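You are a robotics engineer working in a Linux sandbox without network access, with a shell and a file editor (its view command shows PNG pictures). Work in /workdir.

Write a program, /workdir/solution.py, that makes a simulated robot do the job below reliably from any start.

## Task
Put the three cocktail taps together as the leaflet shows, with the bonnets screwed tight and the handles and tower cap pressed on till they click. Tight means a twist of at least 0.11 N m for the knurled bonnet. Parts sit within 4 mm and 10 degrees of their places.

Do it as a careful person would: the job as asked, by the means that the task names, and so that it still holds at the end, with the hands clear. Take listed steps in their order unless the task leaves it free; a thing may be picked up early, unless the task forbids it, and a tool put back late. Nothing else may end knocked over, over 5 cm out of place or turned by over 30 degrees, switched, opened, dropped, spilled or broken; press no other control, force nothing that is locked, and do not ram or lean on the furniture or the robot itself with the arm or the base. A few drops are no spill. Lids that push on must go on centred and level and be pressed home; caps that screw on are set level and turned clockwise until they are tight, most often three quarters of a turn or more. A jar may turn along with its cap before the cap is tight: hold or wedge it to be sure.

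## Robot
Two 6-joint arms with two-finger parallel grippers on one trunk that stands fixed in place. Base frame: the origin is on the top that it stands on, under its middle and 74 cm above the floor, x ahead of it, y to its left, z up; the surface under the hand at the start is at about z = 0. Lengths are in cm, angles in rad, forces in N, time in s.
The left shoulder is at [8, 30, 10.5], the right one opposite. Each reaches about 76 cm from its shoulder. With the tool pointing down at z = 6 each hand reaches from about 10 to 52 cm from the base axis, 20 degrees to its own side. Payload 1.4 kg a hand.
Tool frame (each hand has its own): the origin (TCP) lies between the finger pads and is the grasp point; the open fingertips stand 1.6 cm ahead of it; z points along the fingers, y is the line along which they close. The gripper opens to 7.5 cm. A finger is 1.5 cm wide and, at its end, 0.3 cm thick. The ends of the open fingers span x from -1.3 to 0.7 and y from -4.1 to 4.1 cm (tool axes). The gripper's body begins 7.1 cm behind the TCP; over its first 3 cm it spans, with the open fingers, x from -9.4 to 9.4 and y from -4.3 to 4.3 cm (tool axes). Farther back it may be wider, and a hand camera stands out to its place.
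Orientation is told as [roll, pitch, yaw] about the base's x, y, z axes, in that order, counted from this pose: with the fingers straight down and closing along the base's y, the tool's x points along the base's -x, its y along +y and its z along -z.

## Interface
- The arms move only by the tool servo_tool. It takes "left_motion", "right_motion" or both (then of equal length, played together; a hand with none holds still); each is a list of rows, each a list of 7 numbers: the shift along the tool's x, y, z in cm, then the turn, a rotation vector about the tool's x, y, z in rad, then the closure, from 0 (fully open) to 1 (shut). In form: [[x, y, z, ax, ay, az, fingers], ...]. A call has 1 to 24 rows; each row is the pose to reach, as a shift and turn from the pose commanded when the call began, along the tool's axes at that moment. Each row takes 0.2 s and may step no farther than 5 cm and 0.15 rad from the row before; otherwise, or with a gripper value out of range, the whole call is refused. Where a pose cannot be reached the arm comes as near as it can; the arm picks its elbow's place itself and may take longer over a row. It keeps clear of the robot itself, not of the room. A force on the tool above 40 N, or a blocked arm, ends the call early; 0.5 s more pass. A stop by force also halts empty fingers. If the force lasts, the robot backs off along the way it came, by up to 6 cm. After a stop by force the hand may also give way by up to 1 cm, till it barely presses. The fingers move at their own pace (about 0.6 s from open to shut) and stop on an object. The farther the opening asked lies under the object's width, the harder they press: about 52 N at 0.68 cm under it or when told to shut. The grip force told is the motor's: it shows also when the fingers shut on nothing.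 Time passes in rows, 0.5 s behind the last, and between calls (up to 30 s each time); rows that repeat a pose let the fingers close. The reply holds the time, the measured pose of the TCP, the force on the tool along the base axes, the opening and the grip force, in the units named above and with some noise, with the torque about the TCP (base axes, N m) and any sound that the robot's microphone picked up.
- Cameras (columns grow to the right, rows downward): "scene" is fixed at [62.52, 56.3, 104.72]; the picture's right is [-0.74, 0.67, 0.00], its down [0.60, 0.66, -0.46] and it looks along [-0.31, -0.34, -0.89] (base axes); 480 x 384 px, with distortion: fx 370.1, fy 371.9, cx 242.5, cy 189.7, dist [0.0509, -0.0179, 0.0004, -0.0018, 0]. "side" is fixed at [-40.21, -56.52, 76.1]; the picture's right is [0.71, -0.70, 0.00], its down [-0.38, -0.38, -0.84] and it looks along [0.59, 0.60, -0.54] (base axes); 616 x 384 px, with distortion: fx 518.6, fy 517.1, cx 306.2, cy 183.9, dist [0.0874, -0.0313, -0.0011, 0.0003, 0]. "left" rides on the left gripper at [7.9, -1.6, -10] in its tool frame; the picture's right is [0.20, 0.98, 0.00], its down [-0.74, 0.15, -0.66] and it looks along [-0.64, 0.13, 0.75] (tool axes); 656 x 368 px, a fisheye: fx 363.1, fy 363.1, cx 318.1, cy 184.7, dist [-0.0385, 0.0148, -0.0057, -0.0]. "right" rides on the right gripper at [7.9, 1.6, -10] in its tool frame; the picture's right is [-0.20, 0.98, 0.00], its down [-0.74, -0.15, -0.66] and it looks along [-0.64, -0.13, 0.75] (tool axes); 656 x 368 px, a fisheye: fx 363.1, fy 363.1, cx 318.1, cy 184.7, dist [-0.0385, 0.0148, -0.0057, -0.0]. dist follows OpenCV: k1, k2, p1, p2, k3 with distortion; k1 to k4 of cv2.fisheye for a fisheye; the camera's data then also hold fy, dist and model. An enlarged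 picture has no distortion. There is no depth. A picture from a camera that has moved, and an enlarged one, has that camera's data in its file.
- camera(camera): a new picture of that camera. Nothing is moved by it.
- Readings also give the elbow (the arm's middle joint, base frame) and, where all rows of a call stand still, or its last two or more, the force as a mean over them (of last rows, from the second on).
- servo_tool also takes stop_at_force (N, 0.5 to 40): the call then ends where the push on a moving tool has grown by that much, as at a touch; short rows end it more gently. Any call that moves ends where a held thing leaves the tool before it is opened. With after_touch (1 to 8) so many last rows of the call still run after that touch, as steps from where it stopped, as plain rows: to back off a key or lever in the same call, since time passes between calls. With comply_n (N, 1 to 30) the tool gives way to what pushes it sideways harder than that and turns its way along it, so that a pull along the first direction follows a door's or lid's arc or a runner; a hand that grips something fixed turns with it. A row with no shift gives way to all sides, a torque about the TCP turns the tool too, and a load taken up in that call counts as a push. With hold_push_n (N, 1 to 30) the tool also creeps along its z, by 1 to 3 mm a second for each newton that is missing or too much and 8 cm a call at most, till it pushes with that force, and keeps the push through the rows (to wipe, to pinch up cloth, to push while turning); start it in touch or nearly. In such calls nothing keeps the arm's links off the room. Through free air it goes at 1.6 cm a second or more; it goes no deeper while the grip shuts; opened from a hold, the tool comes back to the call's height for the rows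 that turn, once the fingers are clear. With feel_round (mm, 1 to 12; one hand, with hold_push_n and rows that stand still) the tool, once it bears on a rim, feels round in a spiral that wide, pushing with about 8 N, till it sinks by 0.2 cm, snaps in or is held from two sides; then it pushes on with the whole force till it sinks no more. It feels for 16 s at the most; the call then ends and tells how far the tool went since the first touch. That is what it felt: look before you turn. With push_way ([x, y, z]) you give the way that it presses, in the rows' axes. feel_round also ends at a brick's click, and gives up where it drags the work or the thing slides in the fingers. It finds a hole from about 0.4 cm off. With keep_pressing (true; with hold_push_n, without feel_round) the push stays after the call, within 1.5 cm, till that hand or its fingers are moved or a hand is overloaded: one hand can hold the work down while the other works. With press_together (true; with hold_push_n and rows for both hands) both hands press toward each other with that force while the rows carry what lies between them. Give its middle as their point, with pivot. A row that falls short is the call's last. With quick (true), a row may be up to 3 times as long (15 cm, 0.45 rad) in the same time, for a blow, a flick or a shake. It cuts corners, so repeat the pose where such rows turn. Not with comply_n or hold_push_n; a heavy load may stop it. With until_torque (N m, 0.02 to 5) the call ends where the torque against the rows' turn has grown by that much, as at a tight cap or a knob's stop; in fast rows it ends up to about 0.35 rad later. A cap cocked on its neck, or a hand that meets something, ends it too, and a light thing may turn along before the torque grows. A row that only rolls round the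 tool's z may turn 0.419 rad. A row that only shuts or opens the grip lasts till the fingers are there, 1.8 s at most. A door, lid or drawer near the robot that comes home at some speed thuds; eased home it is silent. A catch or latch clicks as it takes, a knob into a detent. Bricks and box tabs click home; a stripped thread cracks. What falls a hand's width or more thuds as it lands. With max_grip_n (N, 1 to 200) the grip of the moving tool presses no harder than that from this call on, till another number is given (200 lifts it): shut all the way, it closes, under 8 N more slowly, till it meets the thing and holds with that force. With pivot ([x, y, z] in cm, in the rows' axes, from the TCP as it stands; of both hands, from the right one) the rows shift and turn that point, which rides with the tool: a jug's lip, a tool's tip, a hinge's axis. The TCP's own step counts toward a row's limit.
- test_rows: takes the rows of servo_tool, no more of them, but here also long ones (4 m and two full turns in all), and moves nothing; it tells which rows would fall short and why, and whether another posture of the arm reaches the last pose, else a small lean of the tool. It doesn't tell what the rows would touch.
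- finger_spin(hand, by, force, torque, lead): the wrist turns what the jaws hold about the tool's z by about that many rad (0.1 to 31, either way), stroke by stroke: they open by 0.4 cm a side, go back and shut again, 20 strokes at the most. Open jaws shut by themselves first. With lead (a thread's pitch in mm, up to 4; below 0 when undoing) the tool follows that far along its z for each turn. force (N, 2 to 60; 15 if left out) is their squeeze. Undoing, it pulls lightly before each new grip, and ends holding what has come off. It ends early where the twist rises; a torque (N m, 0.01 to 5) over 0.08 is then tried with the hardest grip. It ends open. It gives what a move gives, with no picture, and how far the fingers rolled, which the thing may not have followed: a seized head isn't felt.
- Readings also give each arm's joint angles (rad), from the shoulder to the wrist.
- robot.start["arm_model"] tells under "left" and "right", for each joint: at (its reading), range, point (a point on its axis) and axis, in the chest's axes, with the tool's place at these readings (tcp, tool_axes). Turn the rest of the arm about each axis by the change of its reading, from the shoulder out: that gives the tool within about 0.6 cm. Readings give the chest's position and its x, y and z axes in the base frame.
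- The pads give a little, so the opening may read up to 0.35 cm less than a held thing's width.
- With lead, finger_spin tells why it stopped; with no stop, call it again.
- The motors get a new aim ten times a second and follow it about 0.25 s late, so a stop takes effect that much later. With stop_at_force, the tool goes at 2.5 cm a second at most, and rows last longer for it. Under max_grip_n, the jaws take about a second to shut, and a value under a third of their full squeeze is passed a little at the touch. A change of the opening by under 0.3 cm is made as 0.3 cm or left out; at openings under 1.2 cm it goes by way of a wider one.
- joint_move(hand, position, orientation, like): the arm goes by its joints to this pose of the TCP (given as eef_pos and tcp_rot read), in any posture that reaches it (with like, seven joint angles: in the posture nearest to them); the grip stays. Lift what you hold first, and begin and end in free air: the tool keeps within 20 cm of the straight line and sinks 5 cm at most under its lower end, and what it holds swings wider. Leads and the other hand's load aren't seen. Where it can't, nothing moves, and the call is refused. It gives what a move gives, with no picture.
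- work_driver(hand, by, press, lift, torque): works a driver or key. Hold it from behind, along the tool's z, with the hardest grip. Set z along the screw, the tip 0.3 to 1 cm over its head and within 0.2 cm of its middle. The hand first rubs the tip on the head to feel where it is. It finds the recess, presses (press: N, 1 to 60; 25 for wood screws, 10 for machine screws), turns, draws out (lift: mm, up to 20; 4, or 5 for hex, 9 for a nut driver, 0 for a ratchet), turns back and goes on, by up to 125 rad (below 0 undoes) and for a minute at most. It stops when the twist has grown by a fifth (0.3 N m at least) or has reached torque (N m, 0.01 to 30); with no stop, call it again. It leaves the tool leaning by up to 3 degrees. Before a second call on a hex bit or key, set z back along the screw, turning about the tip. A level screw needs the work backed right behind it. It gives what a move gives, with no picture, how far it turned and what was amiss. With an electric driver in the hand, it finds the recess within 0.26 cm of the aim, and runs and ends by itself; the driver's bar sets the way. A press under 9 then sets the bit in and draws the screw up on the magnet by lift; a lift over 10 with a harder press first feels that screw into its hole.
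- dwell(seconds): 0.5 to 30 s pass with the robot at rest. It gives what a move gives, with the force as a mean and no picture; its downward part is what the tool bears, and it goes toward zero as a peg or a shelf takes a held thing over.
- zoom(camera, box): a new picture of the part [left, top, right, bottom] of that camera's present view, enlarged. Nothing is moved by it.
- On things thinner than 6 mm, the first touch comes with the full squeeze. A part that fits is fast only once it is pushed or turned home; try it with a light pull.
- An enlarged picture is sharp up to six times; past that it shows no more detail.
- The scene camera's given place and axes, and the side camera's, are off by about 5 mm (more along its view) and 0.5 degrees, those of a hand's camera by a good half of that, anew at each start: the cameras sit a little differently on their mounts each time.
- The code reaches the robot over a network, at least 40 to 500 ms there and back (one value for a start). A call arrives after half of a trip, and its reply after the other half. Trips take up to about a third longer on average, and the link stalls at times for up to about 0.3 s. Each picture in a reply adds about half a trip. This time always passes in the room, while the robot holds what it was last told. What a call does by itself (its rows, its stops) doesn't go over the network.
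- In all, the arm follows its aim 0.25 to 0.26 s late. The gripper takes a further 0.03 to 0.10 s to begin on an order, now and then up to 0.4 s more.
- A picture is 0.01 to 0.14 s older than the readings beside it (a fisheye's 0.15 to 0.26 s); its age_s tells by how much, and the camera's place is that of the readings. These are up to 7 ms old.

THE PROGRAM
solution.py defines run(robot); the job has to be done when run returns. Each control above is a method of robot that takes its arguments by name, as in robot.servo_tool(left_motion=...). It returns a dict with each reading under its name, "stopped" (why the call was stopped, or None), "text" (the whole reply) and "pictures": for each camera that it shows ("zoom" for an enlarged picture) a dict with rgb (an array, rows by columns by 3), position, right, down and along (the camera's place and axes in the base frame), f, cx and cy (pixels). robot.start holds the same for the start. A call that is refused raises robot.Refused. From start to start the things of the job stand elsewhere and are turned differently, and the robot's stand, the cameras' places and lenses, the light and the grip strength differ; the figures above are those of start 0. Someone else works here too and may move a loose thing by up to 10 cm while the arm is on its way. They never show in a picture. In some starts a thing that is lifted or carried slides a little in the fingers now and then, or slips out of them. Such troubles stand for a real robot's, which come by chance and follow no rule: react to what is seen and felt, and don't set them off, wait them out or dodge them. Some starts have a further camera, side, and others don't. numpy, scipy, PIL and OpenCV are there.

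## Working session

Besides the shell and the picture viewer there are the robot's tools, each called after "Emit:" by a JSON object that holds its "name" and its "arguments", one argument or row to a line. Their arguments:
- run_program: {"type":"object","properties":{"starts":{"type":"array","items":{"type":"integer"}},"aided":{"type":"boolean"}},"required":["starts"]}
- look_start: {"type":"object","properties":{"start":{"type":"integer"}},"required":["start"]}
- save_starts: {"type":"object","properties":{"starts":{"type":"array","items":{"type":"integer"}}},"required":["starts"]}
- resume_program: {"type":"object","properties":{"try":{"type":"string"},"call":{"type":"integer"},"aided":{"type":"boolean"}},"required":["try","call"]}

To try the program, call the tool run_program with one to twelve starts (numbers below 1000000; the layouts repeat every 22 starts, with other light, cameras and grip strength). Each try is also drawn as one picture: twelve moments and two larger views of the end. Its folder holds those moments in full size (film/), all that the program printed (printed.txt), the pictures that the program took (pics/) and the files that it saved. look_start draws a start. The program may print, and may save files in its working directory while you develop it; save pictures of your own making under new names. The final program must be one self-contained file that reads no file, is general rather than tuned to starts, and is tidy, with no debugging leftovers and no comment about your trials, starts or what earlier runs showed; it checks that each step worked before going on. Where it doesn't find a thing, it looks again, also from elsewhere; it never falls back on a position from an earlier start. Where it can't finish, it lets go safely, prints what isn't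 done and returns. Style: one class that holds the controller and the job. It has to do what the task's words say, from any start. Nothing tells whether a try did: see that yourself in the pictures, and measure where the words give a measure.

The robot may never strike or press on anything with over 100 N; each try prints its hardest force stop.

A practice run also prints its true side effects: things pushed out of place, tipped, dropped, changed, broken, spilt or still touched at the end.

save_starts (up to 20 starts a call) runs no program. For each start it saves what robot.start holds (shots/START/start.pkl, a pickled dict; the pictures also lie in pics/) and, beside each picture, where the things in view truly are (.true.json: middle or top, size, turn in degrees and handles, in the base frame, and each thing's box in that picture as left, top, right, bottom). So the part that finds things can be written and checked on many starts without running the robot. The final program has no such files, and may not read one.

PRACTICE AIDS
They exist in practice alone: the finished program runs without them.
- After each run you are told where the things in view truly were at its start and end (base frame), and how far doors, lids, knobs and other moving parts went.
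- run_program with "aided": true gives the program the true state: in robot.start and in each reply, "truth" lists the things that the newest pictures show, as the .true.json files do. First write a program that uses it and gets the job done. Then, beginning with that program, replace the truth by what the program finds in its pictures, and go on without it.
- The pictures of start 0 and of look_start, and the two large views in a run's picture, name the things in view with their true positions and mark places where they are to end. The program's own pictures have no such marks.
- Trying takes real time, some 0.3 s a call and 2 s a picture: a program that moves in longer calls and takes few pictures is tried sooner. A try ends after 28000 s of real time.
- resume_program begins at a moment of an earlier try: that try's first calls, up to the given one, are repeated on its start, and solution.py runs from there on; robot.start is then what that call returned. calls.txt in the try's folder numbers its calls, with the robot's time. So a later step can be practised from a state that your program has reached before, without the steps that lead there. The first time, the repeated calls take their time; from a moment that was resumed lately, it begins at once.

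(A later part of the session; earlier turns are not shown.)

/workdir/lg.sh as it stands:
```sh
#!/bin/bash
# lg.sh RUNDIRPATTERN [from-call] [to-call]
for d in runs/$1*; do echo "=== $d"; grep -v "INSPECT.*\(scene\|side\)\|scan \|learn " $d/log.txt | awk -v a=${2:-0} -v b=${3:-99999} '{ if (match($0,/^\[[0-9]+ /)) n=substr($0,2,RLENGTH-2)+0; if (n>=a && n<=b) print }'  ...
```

```bash
cd /workdir && W=190 ./lg.sh 045_start20 95 260 | head -150
```

```text
=== runs/045_start20
[97 191s] approach off mm [-0.1 -0.5 -0.7] deg [-0.1 -0. -0. ] F [-0.3, 0.0, -0.1] T [0.0, 0.1, -0.01] w 0.27 54.5
[98 192s] low off mm [0.4 1.4 0.5] deg [0.2 -0.2 0.1] F [0.1, -0.8, 0.7] T [0.26, 0.06, 0.01] w 0.25 54.3
[98 192s] true [23.6, 11.1, 2.4] [1.3, 3.6] 90.0 0
[98 192s] release off mm [0.4 1.4 -2. ] deg [0.2 -0.2 0.1] F [0.1, -0.8, 0.7] T [0.26, 0.06, 0.01] w 0.25 54.3
[98 192s] true [23.6, 11.1, 2.4] [1.3, 3.6] 90.0 0
[103 202s] sight_place match 0.81 207 moved mm [0.2 -2.3 0.7] deg [-0.1 0.1 0. ]
[104 202s] sight_long match 0.86 257 moved mm [7.9 7.8 6.2] deg [-0.3 -0.9 1. ]
[104 202s] SEEN tray False [-14.99 0.77 1.22] up [-0.86 0.27] yaw -179.02 true [24.3, 11.2, 2.4] [1.3, 3.5] 91.0 0
[104 202s] nudge [0.06 0.77 -0.12]
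[104 202s] prod left [-14.99 13.97 2.44] z [0.18 -0.18 -0.97]
[107 211s] sight_place match 0.84 240 moved mm [0.7 0.3 -0.6] deg [0.1 0.1 -0.1]
[109 217s] approach off mm [0.1 0.5 -0.5] deg [0.2 0. 0.2] F [-0.2, 0.1, 0.6] T [0.01, 0.04, -0.04] w 0.0 39.9
[113 224s] nudged True [0.01 -0.77 0. ] -0.0
[116 232s] sight_place match 0.67 388 moved mm [0.6 -0.2 1.4] deg [-0. 0. 0.2]
[117 232s] sight_long match 0.79 312 moved mm [3. -3.6 -0.6] deg [-0.9 -3.5 -0.5]
[117 232s] SEEN tray False [-14.58 -0.37 0.55] up [-3.46 0.92] yaw -179.45 true [24.3, 10.6, 2.4] [1.3, 3.5] 91.0 0
[117 232s] nudge [-2.23 -0.54 -0.07]
[117 232s] prod right [-20. 0.18 1.78] z [0.5 0.3 -0.81]
[122 251s] sight_place match 0.71 350 moved mm [2.4 0.1 3.3] deg [-0. 0.8 -0.2]
[127 261s] approach off mm [1.3 1.2 -1.8] deg [0.3 -0.2 0.1] F [-2.5, 2.4, 3.6] T [-0.06, 0.11, 0.03] w 0.0 38.9
[131 269s] nudged True [2.22 0.02 0.13] 0.0
[134 274s] sight_place match 0.61 404 moved mm [0.8 1.1 -0.2] deg [0.3 0.2 0.1]
[135 274s] sight_long match 0.53 333 moved mm [-20.3 -11.6 4. ] deg [-0.2 -8.4 -0.8]
[135 274s] SETBACK the tray does not show where it was put true [23.7, 10.7, 2.4] [1.3, 3.5] 88.0 0
[135 274s] checkpoint setback 277
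[135 274s] FIND tray
[137 282s] SCAN 137 right tray 3
[138 282s] INSPECT tray right sure match 0.86 paint 0.0 share 0.8 own 0.44 n 189 at [-15.27 -0.49 1.3 ] -1.68 tilt 21.06
[140 288s] INSPECT tray right sure match 0.78 paint 0.0 share 0.91 own 0.27 n 253 at [-13.46 -0.18 0.41] -1.6 tilt 25.78
[140 288s] FOUND tray 13 [25.46 10.75 1.47] tilt 25.78 true [23.7, 10.7, 2.4] [1.3, 3.5] 88.0 0
[140 288s] fetch tray left tilt 30.0 w 0.35 [-0. -1. -0.]
[145 304s] INSPECT tray left no match 0.61 paint 0.0 share 0.75 own 0.29 n 176 at [-13.63 0.2 0.44] -1.16 tilt 23.77
[145 304s] SETBACK the tray is not where it was true [23.7, 10.7, 2.4] [1.3, 3.5] 88.0 0
[145 304s] checkpoint setback 302
[145 304s] FIND tray
[149 315s] SCAN 149 left tray 3
[150 315s] INSPECT tray left sure match 0.82 paint 0.0 share 0.89 own 0.34 n 229 at [-16.04 -0.83 0.87] -1.11 tilt 12.81
[152 325s] INSPECT tray left sure match 0.73 paint 0.0 share 0.95 own 0.48 n 300 at [-16.34 -0.46 0.74] -2.32 tilt 13.32
[152 325s] FOUND tray 21 [23.35 10.42 1.88] tilt 13.32 true [23.7, 10.7, 2.4] [1.3, 3.5] 88.0 0
[152 325s] fetch tray right tilt 30.0 w 0.35 [-0. -1. -0.]
[157 342s] INSPECT tray right sure match 0.84 paint 0.0 share 0.66 own 0.18 n 119 at [-16.29 0.31 0.72] -0.86 tilt 13.14
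[161 351s] approach off mm [-0. -0. 1.3] deg [-0. -0.5 0.2] F [-1.7, 0.5, 5.3] T [0.01, 0.09, 0.0] w 2.52 0.1
[163 355s] lifted off mm [0. 0. 0.] deg [0. 0. 0.] F [0.4, 1.6, -2.4] T [-0.21, -0.06, -0.01] w 0.27 55.4
[163 355s] carry tray 15 15 top 4.23 tilt 14.07 cpu 0.0
[165 356s] sight_place match 0.83 110 moved mm [-0.7 -0.2 0.8] deg [0.2 0.1 -0.2]
[169 363s] approach off mm [0.3 0.5 0.9] deg [0.5 -0.3 -0.5] F [0.5, -0.6, -0.6] T [-0.15, 0.14, 0.05] w 0.27 55.6
[170 365s] > {'stop_at_force': 8} ['stopped in row 4 (right hand): FORCE']
[170 365s] low off mm [2.7 0.8 5.7] deg [0.7 -1.1 -0.4] F [0.6, 2.9, 0.6] T [-0.17, 0.21, -0.03] w 0.27 55.2
[170 365s] true [27.8, 7.0, 3.1] [1.3, 5.0] 90.0 8
[170 365s] release off mm [2.7 0.8 3.2] deg [0.7 -1.1 -0.4] F [0.6, 2.9, 0.6] T [-0.17, 0.21, -0.03] w 0.27 55.2
[170 365s] true [27.8, 7.0, 3.1] [1.3, 5.0] 90.0 8
[175 376s] sight_place match 0.8 330 moved mm [-0.2 1.6 0.2] deg [0.3 0.2 0.3]
[176 376s] sight_long match 0.85 319 moved mm [6. 3.3 6.5] deg [0.3 0.3 -0.7]
[176 376s] SEEN tray False [-11.51 -3.36 1.25] up [0.35 -0.26] yaw -0.67 true [27.8, 7.1, 2.4] [1.3, 3.5] 89.0 0
[176 376s] nudge [-0.6 -0.05 0.08]
[176 376s] prod right [-13.62 -2.03 2.83] z [0.62 0.42 -0.66]
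[179 387s] sight_place match 0.78 408 moved mm [-1.5 -0.9 0.6] deg [0.2 0. 0.5]
[181 392s] approach off mm [-0.2 -0.1 0.7] deg [-0.2 0.3 0.2] F [-0.7, -1.0, -0.6] T [-0.03, 0.0, 0.0] w 0.0 39.7
[185 400s] nudged True [-0.6 0.01 0. ] -0.0
[188 405s] sight_place match 0.82 395 moved mm [-1.3 1.2 0.2] deg [0.1 -0.2 -0. ]
[189 405s] sight_long match 0.83 287 moved mm [5.9 -0.5 6.2] deg [0.1 0.6 0.5]
[189 405s] SEEN tray False [-11.54 -3.39 1.22] up [0.61 -0.13] yaw -0.18 true [27.6, 7.0, 2.4] [1.3, 3.5] 90.0 0
[189 405s] nudge [-0.53 -0.03 0.02]
[189 405s] prod left [-13.47 -4.11 2.73] z [0.71 -0.12 -0.7 ]
[194 428s] sight_place match 0.81 370 moved mm [-1.3 -2.4 -0.7] deg [-0.2 -0. -0. ]
[196 433s] approach off mm [0.4 -0.4 -0.8] deg [0.1 -0.3 -0.1] F [0.2, -0.2, 1.2] T [0.08, -0.03, 0.02] w 0.0 42.1
[200 440s] nudged True [-0.53 0. 0.01] 0.0
[203 446s] sight_place match 0.82 285 moved mm [0.1 -0.5 -0.5] deg [-0.1 0. 0.1]
[204 446s] sight_long match 0.82 257 moved mm [10.5 5.8 1. ] deg [0.1 -1.5 0.4]
[204 446s] SEEN tray False [-10.97 -2.81 0.7 ] up [-1.45 -0.09] yaw 0.26 true [27.4, 7.1, 2.4] [1.3, 3.5] 90.0 0
[204 446s] nudge [-1.22 2.8 -0.03]
[204 446s] prod right [-10.45 -15.81 2.19] z [0.42 0.41 -0.81]
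[208 461s] sight_place match 0.69 373 moved mm [-3.5 -0.4 -1.6] deg [-0.2 -0.1 -0. ]
[210 466s] > {'stop_at_force': 14} ['stopped in row 5 (right hand): FORCE']
[211 469s] SETBACK something is in the right hand's way true [29.0, 9.7, 2.4] [1.3, 3.5] 89.0 0
[211 469s] checkpoint setback 466
[214 474s] sight_place match 0.7 418 moved mm [-0.3 1.3 -0.3] deg [0.2 0.1 0.4]
[215 474s] sight_long match 0.82 279 moved mm [2.5 12.2 10.7] deg [1.8 1.4 -0.7]
[215 474s] SEEN tray False [-10.76 -1.54 1.67] up [1.44 -1.78] yaw -0.43 true [29.0, 9.7, 2.4] [1.3, 3.5] 89.0 0
[215 474s] nudge [-1.24 -0.3 0.05]
[215 474s] prod left [-12.68 -2.28 3.24] z [0.71 -0.12 -0.7 ]
[220 498s] sight_place match 0.75 419 moved mm [-1.2 -2.6 -0.7] deg [-0.3 -0.1 0.1]
[222 503s] approach off mm [0.2 -0.1 -0.2] deg [0.2 -0.1 0. ] F [0.9, 0.7, 0.3] T [0.04, -0.03, 0.02] w 0.0 42.2
[226 511s] nudged True [-1.24 0.01 0.03] 0.0
[229 518s] sight_place match 0.81 390 moved mm [-0.6 -1.3 0.1] deg [-0. -0. 0.]
[230 518s] sight_long match 0.83 272 moved mm [12.5 8.4 6.1] deg [0.2 0.5 -1.5]
[230 518s] SEEN tray False [-10.76 -0.69 1.21] up [0.48 -0.19] yaw -1.89 true [28.4, 9.7, 2.4] [1.3, 3.5] 88.0 0
[230 518s] nudge [-1.32 0.61 0.23]
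[230 518s] prod right [-12.7 0.15 2.71] z [0.71 0.12 -0.7 ]
[235 539s] sight_place match 0.8 406 moved mm [-2.3 -0.2 0.1] deg [0.3 -0.1 -0. ]
[237 545s] approach off mm [-0.2 0.2 -0.1] deg [-0.2 0.3 0.1] F [-0.1, -0.7, 0.8] T [-0.02, -0.03, 0.02] w 0.0 42.4
[241 552s] nudged True [-1.32 0.04 0.01] -0.0
[244 557s] sight_place match 0.78 372 moved mm [-2.3 2. 0.6] deg [0.4 -0.1 0.2]
[245 557s] sight_long match 0.82 309 moved mm [8.2 -3.3 6. ] deg [0.4 0.3 1.2]
[245 557s] SEEN tray False [-11.27 -0.96 1.2 ] up [0.27 -0.38] yaw -0.71 true [27.8, 9.6, 2.4] [1.3, 3.5] 89.0 0
[245 557s] nudge [-0.82 0.88 0.09]
[245 557s] prod right [-10.92 -13.97 2.63] z [0.42 0.41 -0.81]
[248 566s] sight_place match 0.82 383 moved mm [-2.8 -0.7 -1.3] deg [-0.1 0. -0.1]
[250 572s] approach off mm [1. 0.3 0.3] deg [0.2 0. 0. ] F [0.4, 1.0, 2.6] T [-0.03, 0.02, 0.0] w 0.0 41.1
[254 579s] nudged True [0.01 0.88 0.01] -0.0
[257 586s] sight_place match 0.78 465 moved mm [-0.8 -0.9 0. ] deg [-0.2 -0.1 0.1]
[258 586s] sight_long match 0.83 290 moved mm [-1.6 0.9 3.9] deg [0.5 -3.6 -0. ]
[258 586s] SEEN tray False [-11.33 0.01 0.99] up [-3.62 -0.46] yaw -0.77 true [27.8, 10.4, 2.1] [0.6, 3.5] 89.0 5
[258 586s] nudge [-1.04 -0.13 0.09]
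[258 586s] prod left [-13.34 -0.67 2.19] z [0.71 -0.12 -0.7 ]
```

```bash
cd /workdir && cat devrun.py && cat q2.py && cat sl0.py | head -60 && ls runs/045_start20 | head -20
```

```text
import pickle,time,traceback
np.set_printoptions(suppress=True,precision=2,linewidth=200)
class Proxy:
    def __init__(s,r): s.r=r; s.start=r.start; s.Refused=r.Refused; s.log=[]; s.n=0
    def __getattr__(s,name):
        def f(**kw):
            r=getattr(s.r,name)(**kw); s.n+=1
            s.log.append((s.n,name,kw,{k:v for k,v in r.items() if k!='pictures'})); return r
        return f
_fit=fit; FITS=[]
def fit(s,M,views,*a,**k):
    r=_fit(s,M,views,*a,**k)
    FITS.append(dict(n=getattr(views[0],'n',None),s=s,M0=M,M=r.pose,match=r.match,count=r.count,C=views[0].pose.copy(),screens=views[0].screens,who=sys._getframe(1).f_code.co_name)); return r
_track=track
def track(s,poses,view,*a,**k):
    n=len(FITS); r=_track(s,poses,view,*a,**k); del FITS[n:]; who=sys._getframe(1).f_code.co_name
    FITS.append(dict(n=getattr(view,'n',None),s=s,M0=poses[0],M=r.pose,match=r.match,count=r.count,C=view.pose.copy(),screens=view.screens,who=who))
    M0=poses[0]@a[2]; M=r.pose@a[2]
    if DEV and who!='inspect': DEV[0].say(who,'match',r.match,r.count,'moved mm',((M[:3,3]-M0[:3,3])*10).round(1),'deg',(untwist(M@inv(M0))[3:]/DEG).round(1))
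    return r
import sys
DEV=[]; STATE=None
class Dev(TapAssembly):
    def __init__(s,robot):
        s.px=Proxy(robot); s.out=open('log.txt','w'); s.snaps=[]; s.t0=time.time()
        if STATE:
            import glob
            f=glob.glob('/workdir/runs/%s*/state_%d.pkl'%STATE)[0]
            s.doubts=[]; vars(s).update(pickle.load(open(f,'rb'))); [vars(t).setdefault('shoves',[]) for t in s.things]; s.robot=s.px; s.px.n=STATE[1]; s.call('dwell',seconds=.5)
        else: super().__init__(s.px)
    def truth(s,name):
        T=[t for t in next(e[3]['truth'] for e in s.px.log[::-1] if e[3].get('truth')) if name in t['name']]
        return [(s.stand@shift(*t['centre'][:2],t['foot_top_z'][0])@turn(2,(t['yaw']+90)*DEG),t) for t in T]
    drop=False; carrying=None
    def travel(s,arm,goal):
        s.carrying=arm if arm.held else None
        try: super().travel(arm,goal)
        finally: s.carrying=None
    def shove(s,thing,goal):
        t=time.time(); s.say('SHOVE',thing.kind,thing.pose[:3,3]); super().shove(thing,goal); s.say('shoved',thing.pose[:3,3],heading(thing.pose)/DEG,round(time.time()-t),*s.tr(thing))
    def find_again(s,thing):
        t=time.time(); s.say('FIND',thing.kind)
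        try: super().find_again(thing)
        finally: s.say('FOUND' if not thing.lost else 'NOTFOUND',thing.kind,round(time.time()-t),*(() if thing.pose is None else (apply(inv(s.stand),middle_of(thing.kind,thing.pose)),'tilt',np.arccos(thing.pose[2,2])/DEG,*s.tr(thing))))
    def call(s,name,**kw):
        if s.drop and s.carrying and name=='servo_tool':
            arm=s.carrying; key=arm.name+'_motion'; s.drop=False; rows=kw[key]
            k=int(s.random.integers(4,10) if s.random.random()<.75 else s.random.integers(4,max(len(rows)-2,5))); rows=[list(r) for r in rows[:k]]
            for r in rows[-2:]: r[6]=max(0.,1-(arm.held.hold.width+1.5)/7.5)
            super().call(name,**{key:rows}); s.say('DROP',arm.held.kind,k,s.pose_of(arm.held)[:3,3]); kw={key:[[0.]*6+[1.]]*5}
        r=super().call(name,**kw)
        if name!='zoom':
            r['text']=r['text'].replace('the force on the tool changed by as much as was asked','FORCE').replace("; the commanded pose now lies on the row's line, as far along as the tool got",'')
            x=[l for l in r['text'].split('\n') if not l.startswith(('left_','right_','chest','t:','head','stops so')) and 'joints allow' not in l]
            if x: s.say('   >',{k:v for k,v in kw.items() if 'motion' not in k and k!='push_way'},x)
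        return r
    def off(s,arm,pose,tag=''):
        T=s.tool(arm); s.say(tag,'off mm',((T[:3,3]-pose[:3,3])*10).round(1),'deg',(untwist(T@inv(pose))[3:]/DEG).round(1),'F',s.reply[arm.name+'_wrist_force'],'T',s.reply[arm.name+'_ft_torque'],'w',s.reply[arm.name+'_width'],s.reply[arm.name+'_gripper_force'])
    def approach(s,arm,pose,heights,tolerance):
        super().approach(arm,pose,heights,tolerance)
        if len(heights)>1: s.off(arm,shift(z=heights[-1])@pose,'approach')
    def say(s,*a):
        print(f"[{s.px.n} {s.reply['t']:.0f}s]",*[np.round(x,2) if isinstance(x,(float,np.floating)) else x for x in a],file=s.out); s.out.flush()
    def snap(s,arm,point,half):
        v=super().snap(arm,point,half); v.n=s.px.n
        s.snaps.append(dict(n=v.n,hand=arm.name,joints=v.joints,eye=arm.eye,flaws=arm.flaws,stand=s.stand,held=arm.held and (arm.held.kind,arm.held.grip))); return v
    def zoom(s,*a):
        v=super().zoom(*a); v.n=s.px.n; return v
    def inspect(s,camera,thing,*a):
        r=super().inspect(camera,thing,*a); s.say('INSPECT',thing.kind,camera.name,'sure' if r.sure else 'no','match',r.match,'paint',r.paint,'share',r.share,'own',r.own,'n',r.count,'at',r.pose[:3,3],heading(r.pose)/DEG,'tilt',np.arccos(r.pose[2,2])/DEG); return r
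    def tr(s,thing):
        T=next((e[3]['truth'] for e in s.px.log[::-1] if e[3].get('truth')),[]); p=apply(inv(s.stand)@s.pose_of(thing),BOUNDS[thing.kind].mean(0))
        T=[t for t in T if NAMES[next(k for k in NAMES if k in t['name'])]==thing.kind]
        if T: t=min(T,key=lambda t:norm(t['centre']-p)); return 'true',t['centre'],t['foot_top_z'],t['yaw'],t['tilt']
        return ('?',)
    def fetch(s,arm,thing,hold):
        s.say('fetch',thing.kind,arm.name,'tilt',np.arccos(-hold.pose[2,2])/DEG,'w',hold.width,hold.out); super().fetch(arm,thing,hold); s.off(arm,s.tool(arm),'lifted')
    def release(s,arm,pose):
        t=arm.held; s.off(arm,pose@inv(t.grip),'release'); s.say('   ',*s.tr(t)); super().release(arm,pose)
    def press_home(s,thing):
        s.pressing=thing
        try: super().press_home(thing)
        finally: s.pressing=None; s.say('pressed',*s.tr(thing))
    def slide(s,arm,goal,*a,**k):
        r=super().slide(arm,goal,*a,**k)
        if k.get('stop_at_force',99)<=10 and arm.held: s.off(arm,goal,'  low'); s.say('       ',*s.tr(arm.held))
        return r
    def shift_aim(s,arm,old,new):
        r=super().shift_aim(arm,old,new); s.say('   push',s.tool(arm)[:3,3],s.tool(arm)[:3,2],s.reply[arm.name+'_wrist_force'],*s.tr(s.pressing)); return r
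    def sight_place(s,arm,*a):
        super().sight_place(arm,*a)
        if arm.held and arm.held.kind not in FLAT: s.say('CROSS',arm.held.kind,arm.name,'hand',apply(inv(s.stand)@s.pose_of(arm.held),BOUNDS[arm.held.kind].mean(0)),'z',s.tool(arm)[:2,2],*s.tr(arm.held))
    def stroke(s,arm,poses,axis):
        r=super().stroke(arm,poses,axis); s.say('   stroke',len(poses),r,s.reply[arm.name+'_ft_torque'],*s.tr(Record(kind='bonnet',pose=shift(*s.tool(arm)[:3,3])))); return r
    def reach_for(s,arm,thing,pose,opening):
        if opening==0: s.say('  prod',arm.name,apply(pose,1.5*Z),'z',pose[:3,2])
        return super().reach_for(arm,thing,pose,opening)
    def route(s,arm,a,b):
        t=time.time(); p=super().route(arm,a,b); L=norm(np.diff(p,axis=0)*LEVERS,axis=1).sum(); D=norm((b-a)*LEVERS)
        if arm.held:
            P=s.frames(arm,spaced(p,3))[6]@arm.held.grip; s.say('carry',arm.held.kind,round(D),round(L),'top',P[:,2,3].max(),'tilt',np.arccos(P[:,2,2].min())/DEG,'cpu',round(time.time()-t,1))
        elif L>D+50 or time.time()-t>8: s.say('detour',arm.name,round(D),round(L),len(p),round(time.time()-t,1))
        return p
    def nudge(s,thing,goal):
        a=thing.pose.copy(); s.say('nudge',goal); r=super().nudge(thing,goal); s.say('nudged',r,(thing.pose-a)[:3,3],heading(inv(a)@thing.pose)/DEG); return r
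    def sight_long(s,thing,goal):
        r=super().sight_long(thing,goal); s.say('SEEN',thing.kind,r,thing.pose[:3,3],'up',thing.pose[:2,2]/DEG,'yaw',heading(thing.pose)/DEG,*s.tr(thing)); return r
    def sight_on_tower(s,arm,thing):
        r=super().sight_on_tower(arm,thing); s.say('SEEN',thing.kind,r,thing.pose[:3,3],(untwist(thing.pose)[3:]/DEG).round(1),'tilt',np.arccos(thing.pose[2,2])/DEG,*s.tr(thing)); return r
    def scan(s,view,thing,count):
        r=super().scan(view,thing,count); s.say('SCAN' if thing.fell else 'scan',view.n,view.camera.name,thing.kind,len(r)); return r
    def report(s,e):
        if type(e) is not RuntimeError: s.say(traceback.format_exc())
        s.say('SETBACK',e,*(s.tr(s.piece) if s.piece else ())); print(s.px.n,e); s.checkpoint('setback')
    def learn(s,arm,view,seen,truly,doubt):
        super().learn(arm,view,seen,truly,doubt); s.say('learn',arm.name,seen.match,untwist(inv(truly)@seen.pose)*np.r_[1,1,1,[1/DEG]*3])
    def dump(s):
        arms=[{k:v for k,v in vars(a).items() if k!='lens'} for a in s.arms]
        pickle.dump(dict(log=s.px.log,fits=FITS,snaps=s.snaps,arms=arms,stand=s.stand,things=s.things),open('log.pkl','wb'))
    def checkpoint(s,tag):
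        st={k:v for k,v in vars(s).items() if k not in('robot','px','out','snaps','t0','reply','persist')}
        pickle.dump(st,open(f'state_{s.px.n}.pkl','wb')); s.say('checkpoint',tag,round(time.time()-s.t0))
def run(robot):
    d=Dev(robot); DEV.append(d)
    try: experiment(d)
    except Exception: d.say(traceback.format_exc()); print(traceback.format_exc()[-600:])
    d.dump(); print('calls',d.px.n,'real',round(time.time()-d.t0))
NAMES={'drip tray':'tray','drip grate':'grate','negroni':'red','spritz':'orange','mojito':'green','lever':'lever','bush':'bush','bonnet':'bonnet','handle':'handle','cap':'cap'}
def tower_truth(d,zmin=15):
    T=next(e[3]['truth'] for e in d.px.log[::-1] if e[3].get('truth'))
    d.say('TRUTH',[(t['name'].split()[-1],t['centre'],t['foot_top_z'],t['yaw'],t['tilt']) for t in T if t['centre'][2]>zmin])
def pick_of(d,kind,i=0): return [t for t in d.things if t.kind==kind and t.pose[2,3]<10][i]
def carry(d,thing,goal):
    arm,hold=d.choose_grip(thing,goal); d.say(thing.kind,arm.name,np.arccos(-hold[2,2])/DEG)
    d.fetch(arm,thing,hold); d.off(arm,d.tool(arm),'lifted'); d.checkpoint('held')
    pose=d.hover(arm,goal); d.checkpoint('over'); return arm,pose
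from study3 import *
import glob
def load(run,cp):
    C=load_class(); d=C.__new__(C); vars(d).update(pickle.load(open(f'runs/{run}/state_{cp}.pkl','rb'))); d.reply={'left_width':7.5,'right_width':7.5,'t':0}; return d
if __name__=='__main__':
  for run in ('044_start97','044_start82'):
    cp=max(int(l.split()[0][1:]) for l in open(f'runs/{run}/log.txt') if 'checkpoint done red' in l)
    d=load(run,cp); t=d.one('orange'); goal=STEPS[3][1][1]; H=PARTS['orange'].holds
    print(run,cp,t.pose[:3,3],heading(t.pose)/DEG,[ (k.kind,k.done) for k in d.things if k.kind in BADGES])
    for arm in d.arms:
        take=d.grips(arm,t,t.pose,H)[0]; put=d.grips(arm,t,goal,H,True)[0]; put2=d.grips(arm,t,goal@turn(2,np.pi),H,True)[0]
        for h,a,b,c in zip(H,take,put,put2):
            if max(a,b,c)>0: print(arm.name,h.width,round(np.arccos(-h.pose[2,2])/DEG),h.pose[:2,2].round(1),'take %.1f put %.1f putrev %.1f cost %.1f'%(a,b,c,h.cost))
    print(name(d.plan(t,goal)))
from dev import *
import os
out=[]
for run in sorted(glob.glob('runs/0[2-9]*')):
    if not os.path.exists(run+'/log.pkl'): continue
    try: L,P=runpics(run)
    except Exception as e: print(run,e); continue
    for F in L['fits']:
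        if F['who']!='sight_long' or F['n'] not in P: continue
        kind='tray' if len(F['s'].solids)==5 and not F['s'].paint else 'grate'
        T=[t for e in L['log'] if e[0]<=F['n'] for t in (e[3].get('truth') or []) if kind in t['name']]
        if not T: continue
        t=T[-1]; c=apply(L['stand'],t['centre'])
        out.append(dict(run=run,n=F['n'],f=P[F['n']],kind=kind,C=F['C'],screens=F['screens'],M0=F['M0'],M=F['M'],match=F['match'],c=c,t=t,yaw=(t['yaw']+90+heading(L['stand'])/DEG+90)%180-90))
pickle.dump(out,open('sl.pkl','wb'))
for i,o in enumerate(out):
    if o['kind']=='tray': print(i,o['run'][5:],o['n'],(o['c']-[SEAT_X,0,1.7]).round(1),round(o['yaw']),o['t']['foot_top_z'],o['t']['tilt'],'fit',(apply(o['M'],1.1*Z)-[SEAT_X,0,1.7]).round(1),round(o['match'],2),'eye',o['C'][:3,3].round())
calls.txt
film
film.png
log.pkl
log.txt
pics
printed.txt
solution.py
state_1009.pkl
state_1042.pkl
state_1075.pkl
state_135.pkl
state_145.pkl
state_211.pkl
state_285.pkl
state_320.pkl
state_351.pkl
state_373.pkl
state_416.pkl
state_436.pkl
```

```bash
cd /workdir && sed -n 150,333p src/b_vision.py
```

```text
    across = uv[:, None] + k[None, :, None] * normal[:, None]
    profile = 0
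    for t in range(-2, 3):
        at = (across + t * (normal[:, ::-1] * [1, -1])[:, None]).astype(np.float32)
        profile = profile + cv2.remap(view.tone, at, None, cv2.INTER_LINEAR, borderMode=cv2.BORDER_REPLICATE) / 5
    slope = norm(profile[:, 2:] - profile[:, :-2], axis=2)
    a, b, c = slope[:, :-2], slope[:, 1:-1], slope[:, 2:]
    peak = (b > a) & (b >= c) & (b > 0.12)
    offset = k[2:-2] + 0.25 * (a - c) / np.where(peak, a - 2 * b + c, -1e9)
    return offset, np.where(peak, b * b / (b * b + 0.25), 0)


def fit(s, M, views, spread, widths=(6, 3, 1.5, 0.8), pivot=np.eye(4), expected=None):
    """Moves a shape from pose M till its edges lie on those of the pictures. spread tells how far it may
    shift and turn about the pivot, from M or from where it is expected. Gives the pose, the share of
    the edges that was found, and how firmly the pictures fix the pose (an information matrix)."""
    prior = np.diag(np.square(2.0 / np.array(spread)))
    origin = inv((M if expected is None else expected) @ pivot)
    for width in widths:
        rows = []
        for view in views:
            P, Q, uv, normal = outline(s, M, view, 5)
            if len(P):
                g = view.f / Q[:, 2:] * np.c_[normal, -(normal * Q[:, :2]).sum(1) / Q[:, 2]]
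                g = g @ (inv(view.pose) @ M @ pivot)[:3, :3]
                rows.append((np.c_[g, np.cross(apply(inv(pivot), P), g)],
                             *edge_peaks(view, uv, normal, int(3 * width + 2))))
        if sum(len(r[0]) for r in rows) < 12:
            return Record(pose=M, match=0.0, info=np.zeros((6, 6)), count=0)
        J, offset, weight = (np.vstack(v) for v in zip(*rows))
        so_far, x = untwist(origin @ M @ pivot), np.zeros(6)
        for _ in range(8):
            near = weight * np.exp(-0.5 * ((offset - (J @ x)[:, None]) / width) ** 2)
            total = near.sum(1)
            found = total / (total + 0.15)
            info = J.T @ (J * found[:, None])
            x = np.linalg.solve(info + prior * width,
                                J.T @ ((near * offset).sum(1) / (total + 0.15)) - width * prior @ so_far)
        M = M @ pivot @ twist(x) @ inv(pivot)
    return Record(pose=M, match=found.mean(), info=info / 4, count=len(found))


def edge_maps(view, radius):
    """For eight directions, how much more than usual an edge runs that way within radius of each pixel."""
    if "edges" not in view.maps:
        gx, gy = (cv2.Sobel(view.tone, -1, *d) / 8 for d in ((1, 0), (0, 1)))
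        xx, xy, yy = (cv2.GaussianBlur(v.sum(2), (0, 0), 1) for v in (gx * gx, gx * gy, gy * gy))
        across = [xx * np.cos(a) ** 2 + xy * np.sin(2 * a) + yy * np.sin(a) ** 2 for a in np.arange(8) * np.pi / 8]
        view.maps["edges"] = [np.maximum(v - 4 * (xx + yy - v), 0) / (xx + yy + 0.12) for v in across]
    if radius not in view.maps:
        disc = cv2.getStructuringElement(cv2.MORPH_ELLIPSE, (2 * radius + 1,) * 2)
        maps = np.array([cv2.GaussianBlur(cv2.dilate(m, disc), (0, 0), 0.5 * radius + 0.3)
                         for m in view.maps["edges"]])
        usual = cv2.blur(maps.mean(0), (8 * radius + 9,) * 2)
        view.maps[radius] = np.pad(maps - usual, ((0, 0), (1, 1), (1, 1))).astype(np.float16)
    return view.maps[radius]


def colour_map(view, colour):
    """How much each pixel looks like the colour, from 0 to 1."""
    if "hues" not in view.maps:
        rgb = view.rgb + 6
        light = rgb.sum(2)
        grey = np.median((rgb / light[..., None])[::4, ::4].reshape(-1, 3), 0)
        r, g, b = np.moveaxis(rgb / np.clip(grey, (0.32, 0.32, 0.26), (0.41, 0.345, 0.35)), 2, 0)
        small = cv2.resize(light / 3, None, fx=0.125, fy=0.125, interpolation=cv2.INTER_AREA)
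        around = cv2.resize(cv2.medianBlur(small.clip(0, 255).astype(np.uint8), 41), light.shape[::-1]) + 1.0
        view.maps["hues"] = (r - b) / (r + b), (r - g) / (r + g), light / 3 / around
    if colour not in view.maps:
        warm, red, bright = view.maps["hues"]

        def rise(v, lo, hi):
            return np.clip((v - lo) / (hi - lo), 0, 1)

        view.maps[colour] = np.pad({
            "brass": lambda: rise(warm, 0.12, 0.3) * rise(red, 0.24, 0.16) * rise(red, -0.04, 0.02),
            "wood": lambda: rise(warm, 0.08, 0.18) * rise(red, 0.02, 0.07) * rise(red, 0.3, 0.22),
            "red": lambda: rise(red, 0.3, 0.4),
            "orange": lambda: rise(warm, 0.3, 0.45) * rise(red, 0.1, 0.16) * rise(red, 0.4, 0.32),
            "brown": lambda: rise(warm, 0.08, 0.16) * rise(red, 0.03, 0.08) * rise(bright, 0.9, 0.55),
            "green": lambda: rise(red, -0.12, -0.22),
            "dark": lambda: rise(bright, 0.85, 0.6) * rise(warm, 0.25, 0.15),
            "white": lambda: rise(bright, 1.15, 1.4) * rise(warm, 0.2, 0.1)}[colour](), 1)
    return view.maps[colour]


def pixels(view, points, offsets):
    """Rows and columns, in a map with a border, of camera points shifted by each of the offsets."""
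    uv = project(view, points + (offsets @ view.pose[:3, :3])[:, None])
    uv = np.clip(uv + 1.5, 0, view.size + 1).astype(int)
    return uv[..., 1], uv[..., 0]


def painted(s, M, view, offsets=np.zeros((1, 3))):
    """How well the picture has the shape's colours at pose M shifted by each of the offsets."""
    if not s.paint:
        return np.zeros(len(offsets))
    colours, P = (np.array(v) for v in zip(*s.paint))
    N = inv(view.pose) @ M
    shown = ~hidden(P, inv(N)[:3, 3], s.solids + moved(inv(M), view.screens), 0.25)
    kinds = set(colours[shown])
    return sum((colour_map(view, c)[pixels(view, apply(N, P[shown & (colours == c)]), offsets)].mean(1)
                for c in kinds), np.zeros(len(offsets))) / max(len(kinds), 1)


def scores(s, M, views, offsets, step):
    """How well the shape fits the pictures at pose M shifted by each of the offsets, which lie step apart."""
    total = np.zeros(len(offsets))
    for view in views:
        P, Q, _, normal = outline(s, M, view, 5, clip=False)
        if len(P) < 6:
            continue
        few = slice(None, None, 1 + len(P) // 200)
        radius = int(2 ** np.clip(np.round(np.log2(0.5 * step * view.f / norm(Q.mean(0)))), 0, 4))
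        way = np.round(np.arctan2(normal[few, 1], normal[few, 0]) / (np.pi / 8)).astype(int) % 8
        total += edge_maps(view, radius)[(way, *pixels(view, Q[few], offsets))].mean(1, dtype=np.float32)
        total += 0.3 * painted(s, M, view, offsets)
    return total


def square(half, step):
    steps = np.arange(-round(half / step), round(half / step) + 1) * step
    return np.array([(x, y, 0.0) for x in steps for y in steps])


def search(s, poses, views, offsets, step, count=1, apart=3.0, allowed=None, mark=0 * X):
    """The best places of a shape, shifted from any of the poses by any of the offsets: (score, place, pose)."""
    table = np.array([scores(s, M, views, offsets, step) for M in poses])
    places = np.array([apply(M, mark) + offsets for M in poses])
    if allowed:
        table[~allowed(places.reshape(-1, 3)).reshape(table.shape)] = -9
    found = []
    while len(found) < count and table.max() > -9:
        i, j = np.unravel_index(table.argmax(), table.shape)
        found.append((table[i, j], shift(*offsets[j]) @ poses[i], poses[i]))
        table[norm(places - places[i, j], axis=2) < apart] = -9
    return found


def evidence(seen):
    return (seen.match - 0.45) * seen.count


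def on_edge(view, uv, normal, width):
    """How surely the picture has an edge through each of the pixels, across its normal."""
    offset, weight = edge_peaks(view, uv, normal, 4)
    total = (weight * np.exp(-0.5 * (offset / width) ** 2)).sum(1)
    return total / (total + 0.15)


def judged(s, seen, view):
    """A fit with how well its colours agree, how much of the shape shows, and the share of its edges
    that are its own: that are found, and do not run on past its ends like those of something longer."""
    whole = len(outline(s, seen.pose, altered(view, screens=[]), 5, clip=False)[0])
    _, Q, uv, normal = outline(s, seen.pose, view, 5)
    own = 0.0
    if len(uv) > 11:
        tangent, past = normal[:, ::-1] * [1, -1], 0.3 * view.f / norm(Q.mean(0))
        along = tangent @ uv.T - (tangent * uv).sum(1, keepdims=True)
        onward = [on_edge(view, uv + tangent * far[:, None], normal, 1.5)
                  for far in (along.max(1) + past, along.min(1) - past)]
        own = (on_edge(view, uv, normal, 0.9) * (1 - np.maximum(*onward))).mean()
    return altered(seen, paint=painted(s, seen.pose, view)[0], share=seen.count / max(whole, 1), own=own, view=view)


def track(s, poses, view, reach, spread, pivot, level=False, roll=0):
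    """Fits a shape that lies within reach of one of the poses, the likeliest first, shifted level or across the view.
    A row of bars also fits some bars off, and a disc however it is turned: that is tried by up to roll degrees."""
    ray = (poses[0] @ pivot)[:3, 3] - view.pose[:3, 3]
    scale = view.f / norm(ray)
    step = max(reach / 14, 3 / scale)
    offsets = square(reach, step)
    if not level:
        across = np.cross(ray, view.pose[:3, 0])
        offsets = offsets[:, :2] @ [v / norm(v) for v in (across, np.cross(ray, across))]
    starts = search(s, poses, [view], offsets, step, 3, 2.5 * step) + [(0, pose, pose) for pose in poses[:4]]
    widths = np.geomspace(0.9 * step * scale, 0.9, 6)
    seen = max((fit(s, M, [view], spread, widths, pivot, pose) for _, M, pose in starts), key=evidence)
    twins = [shift(y=k * s.pitch) for k in range(-3, 4) if s.pitch]
    if s.disc is not None and roll:
        twins, pivot = [s.disc @ turn(2, a * DEG) @ inv(s.disc) for a in range(-roll, roll + 1, 4)], s.disc
    seen = max((fit(s, seen.pose @ twin, [view], [0.15] * 3 + [0.02, 0.03, 0.05],
                    np.geomspace(0.06 * scale + 1, 0.9, 4), pivot) for twin in twins), key=evidence, default=seen)
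    return judged(s, seen, view)
```

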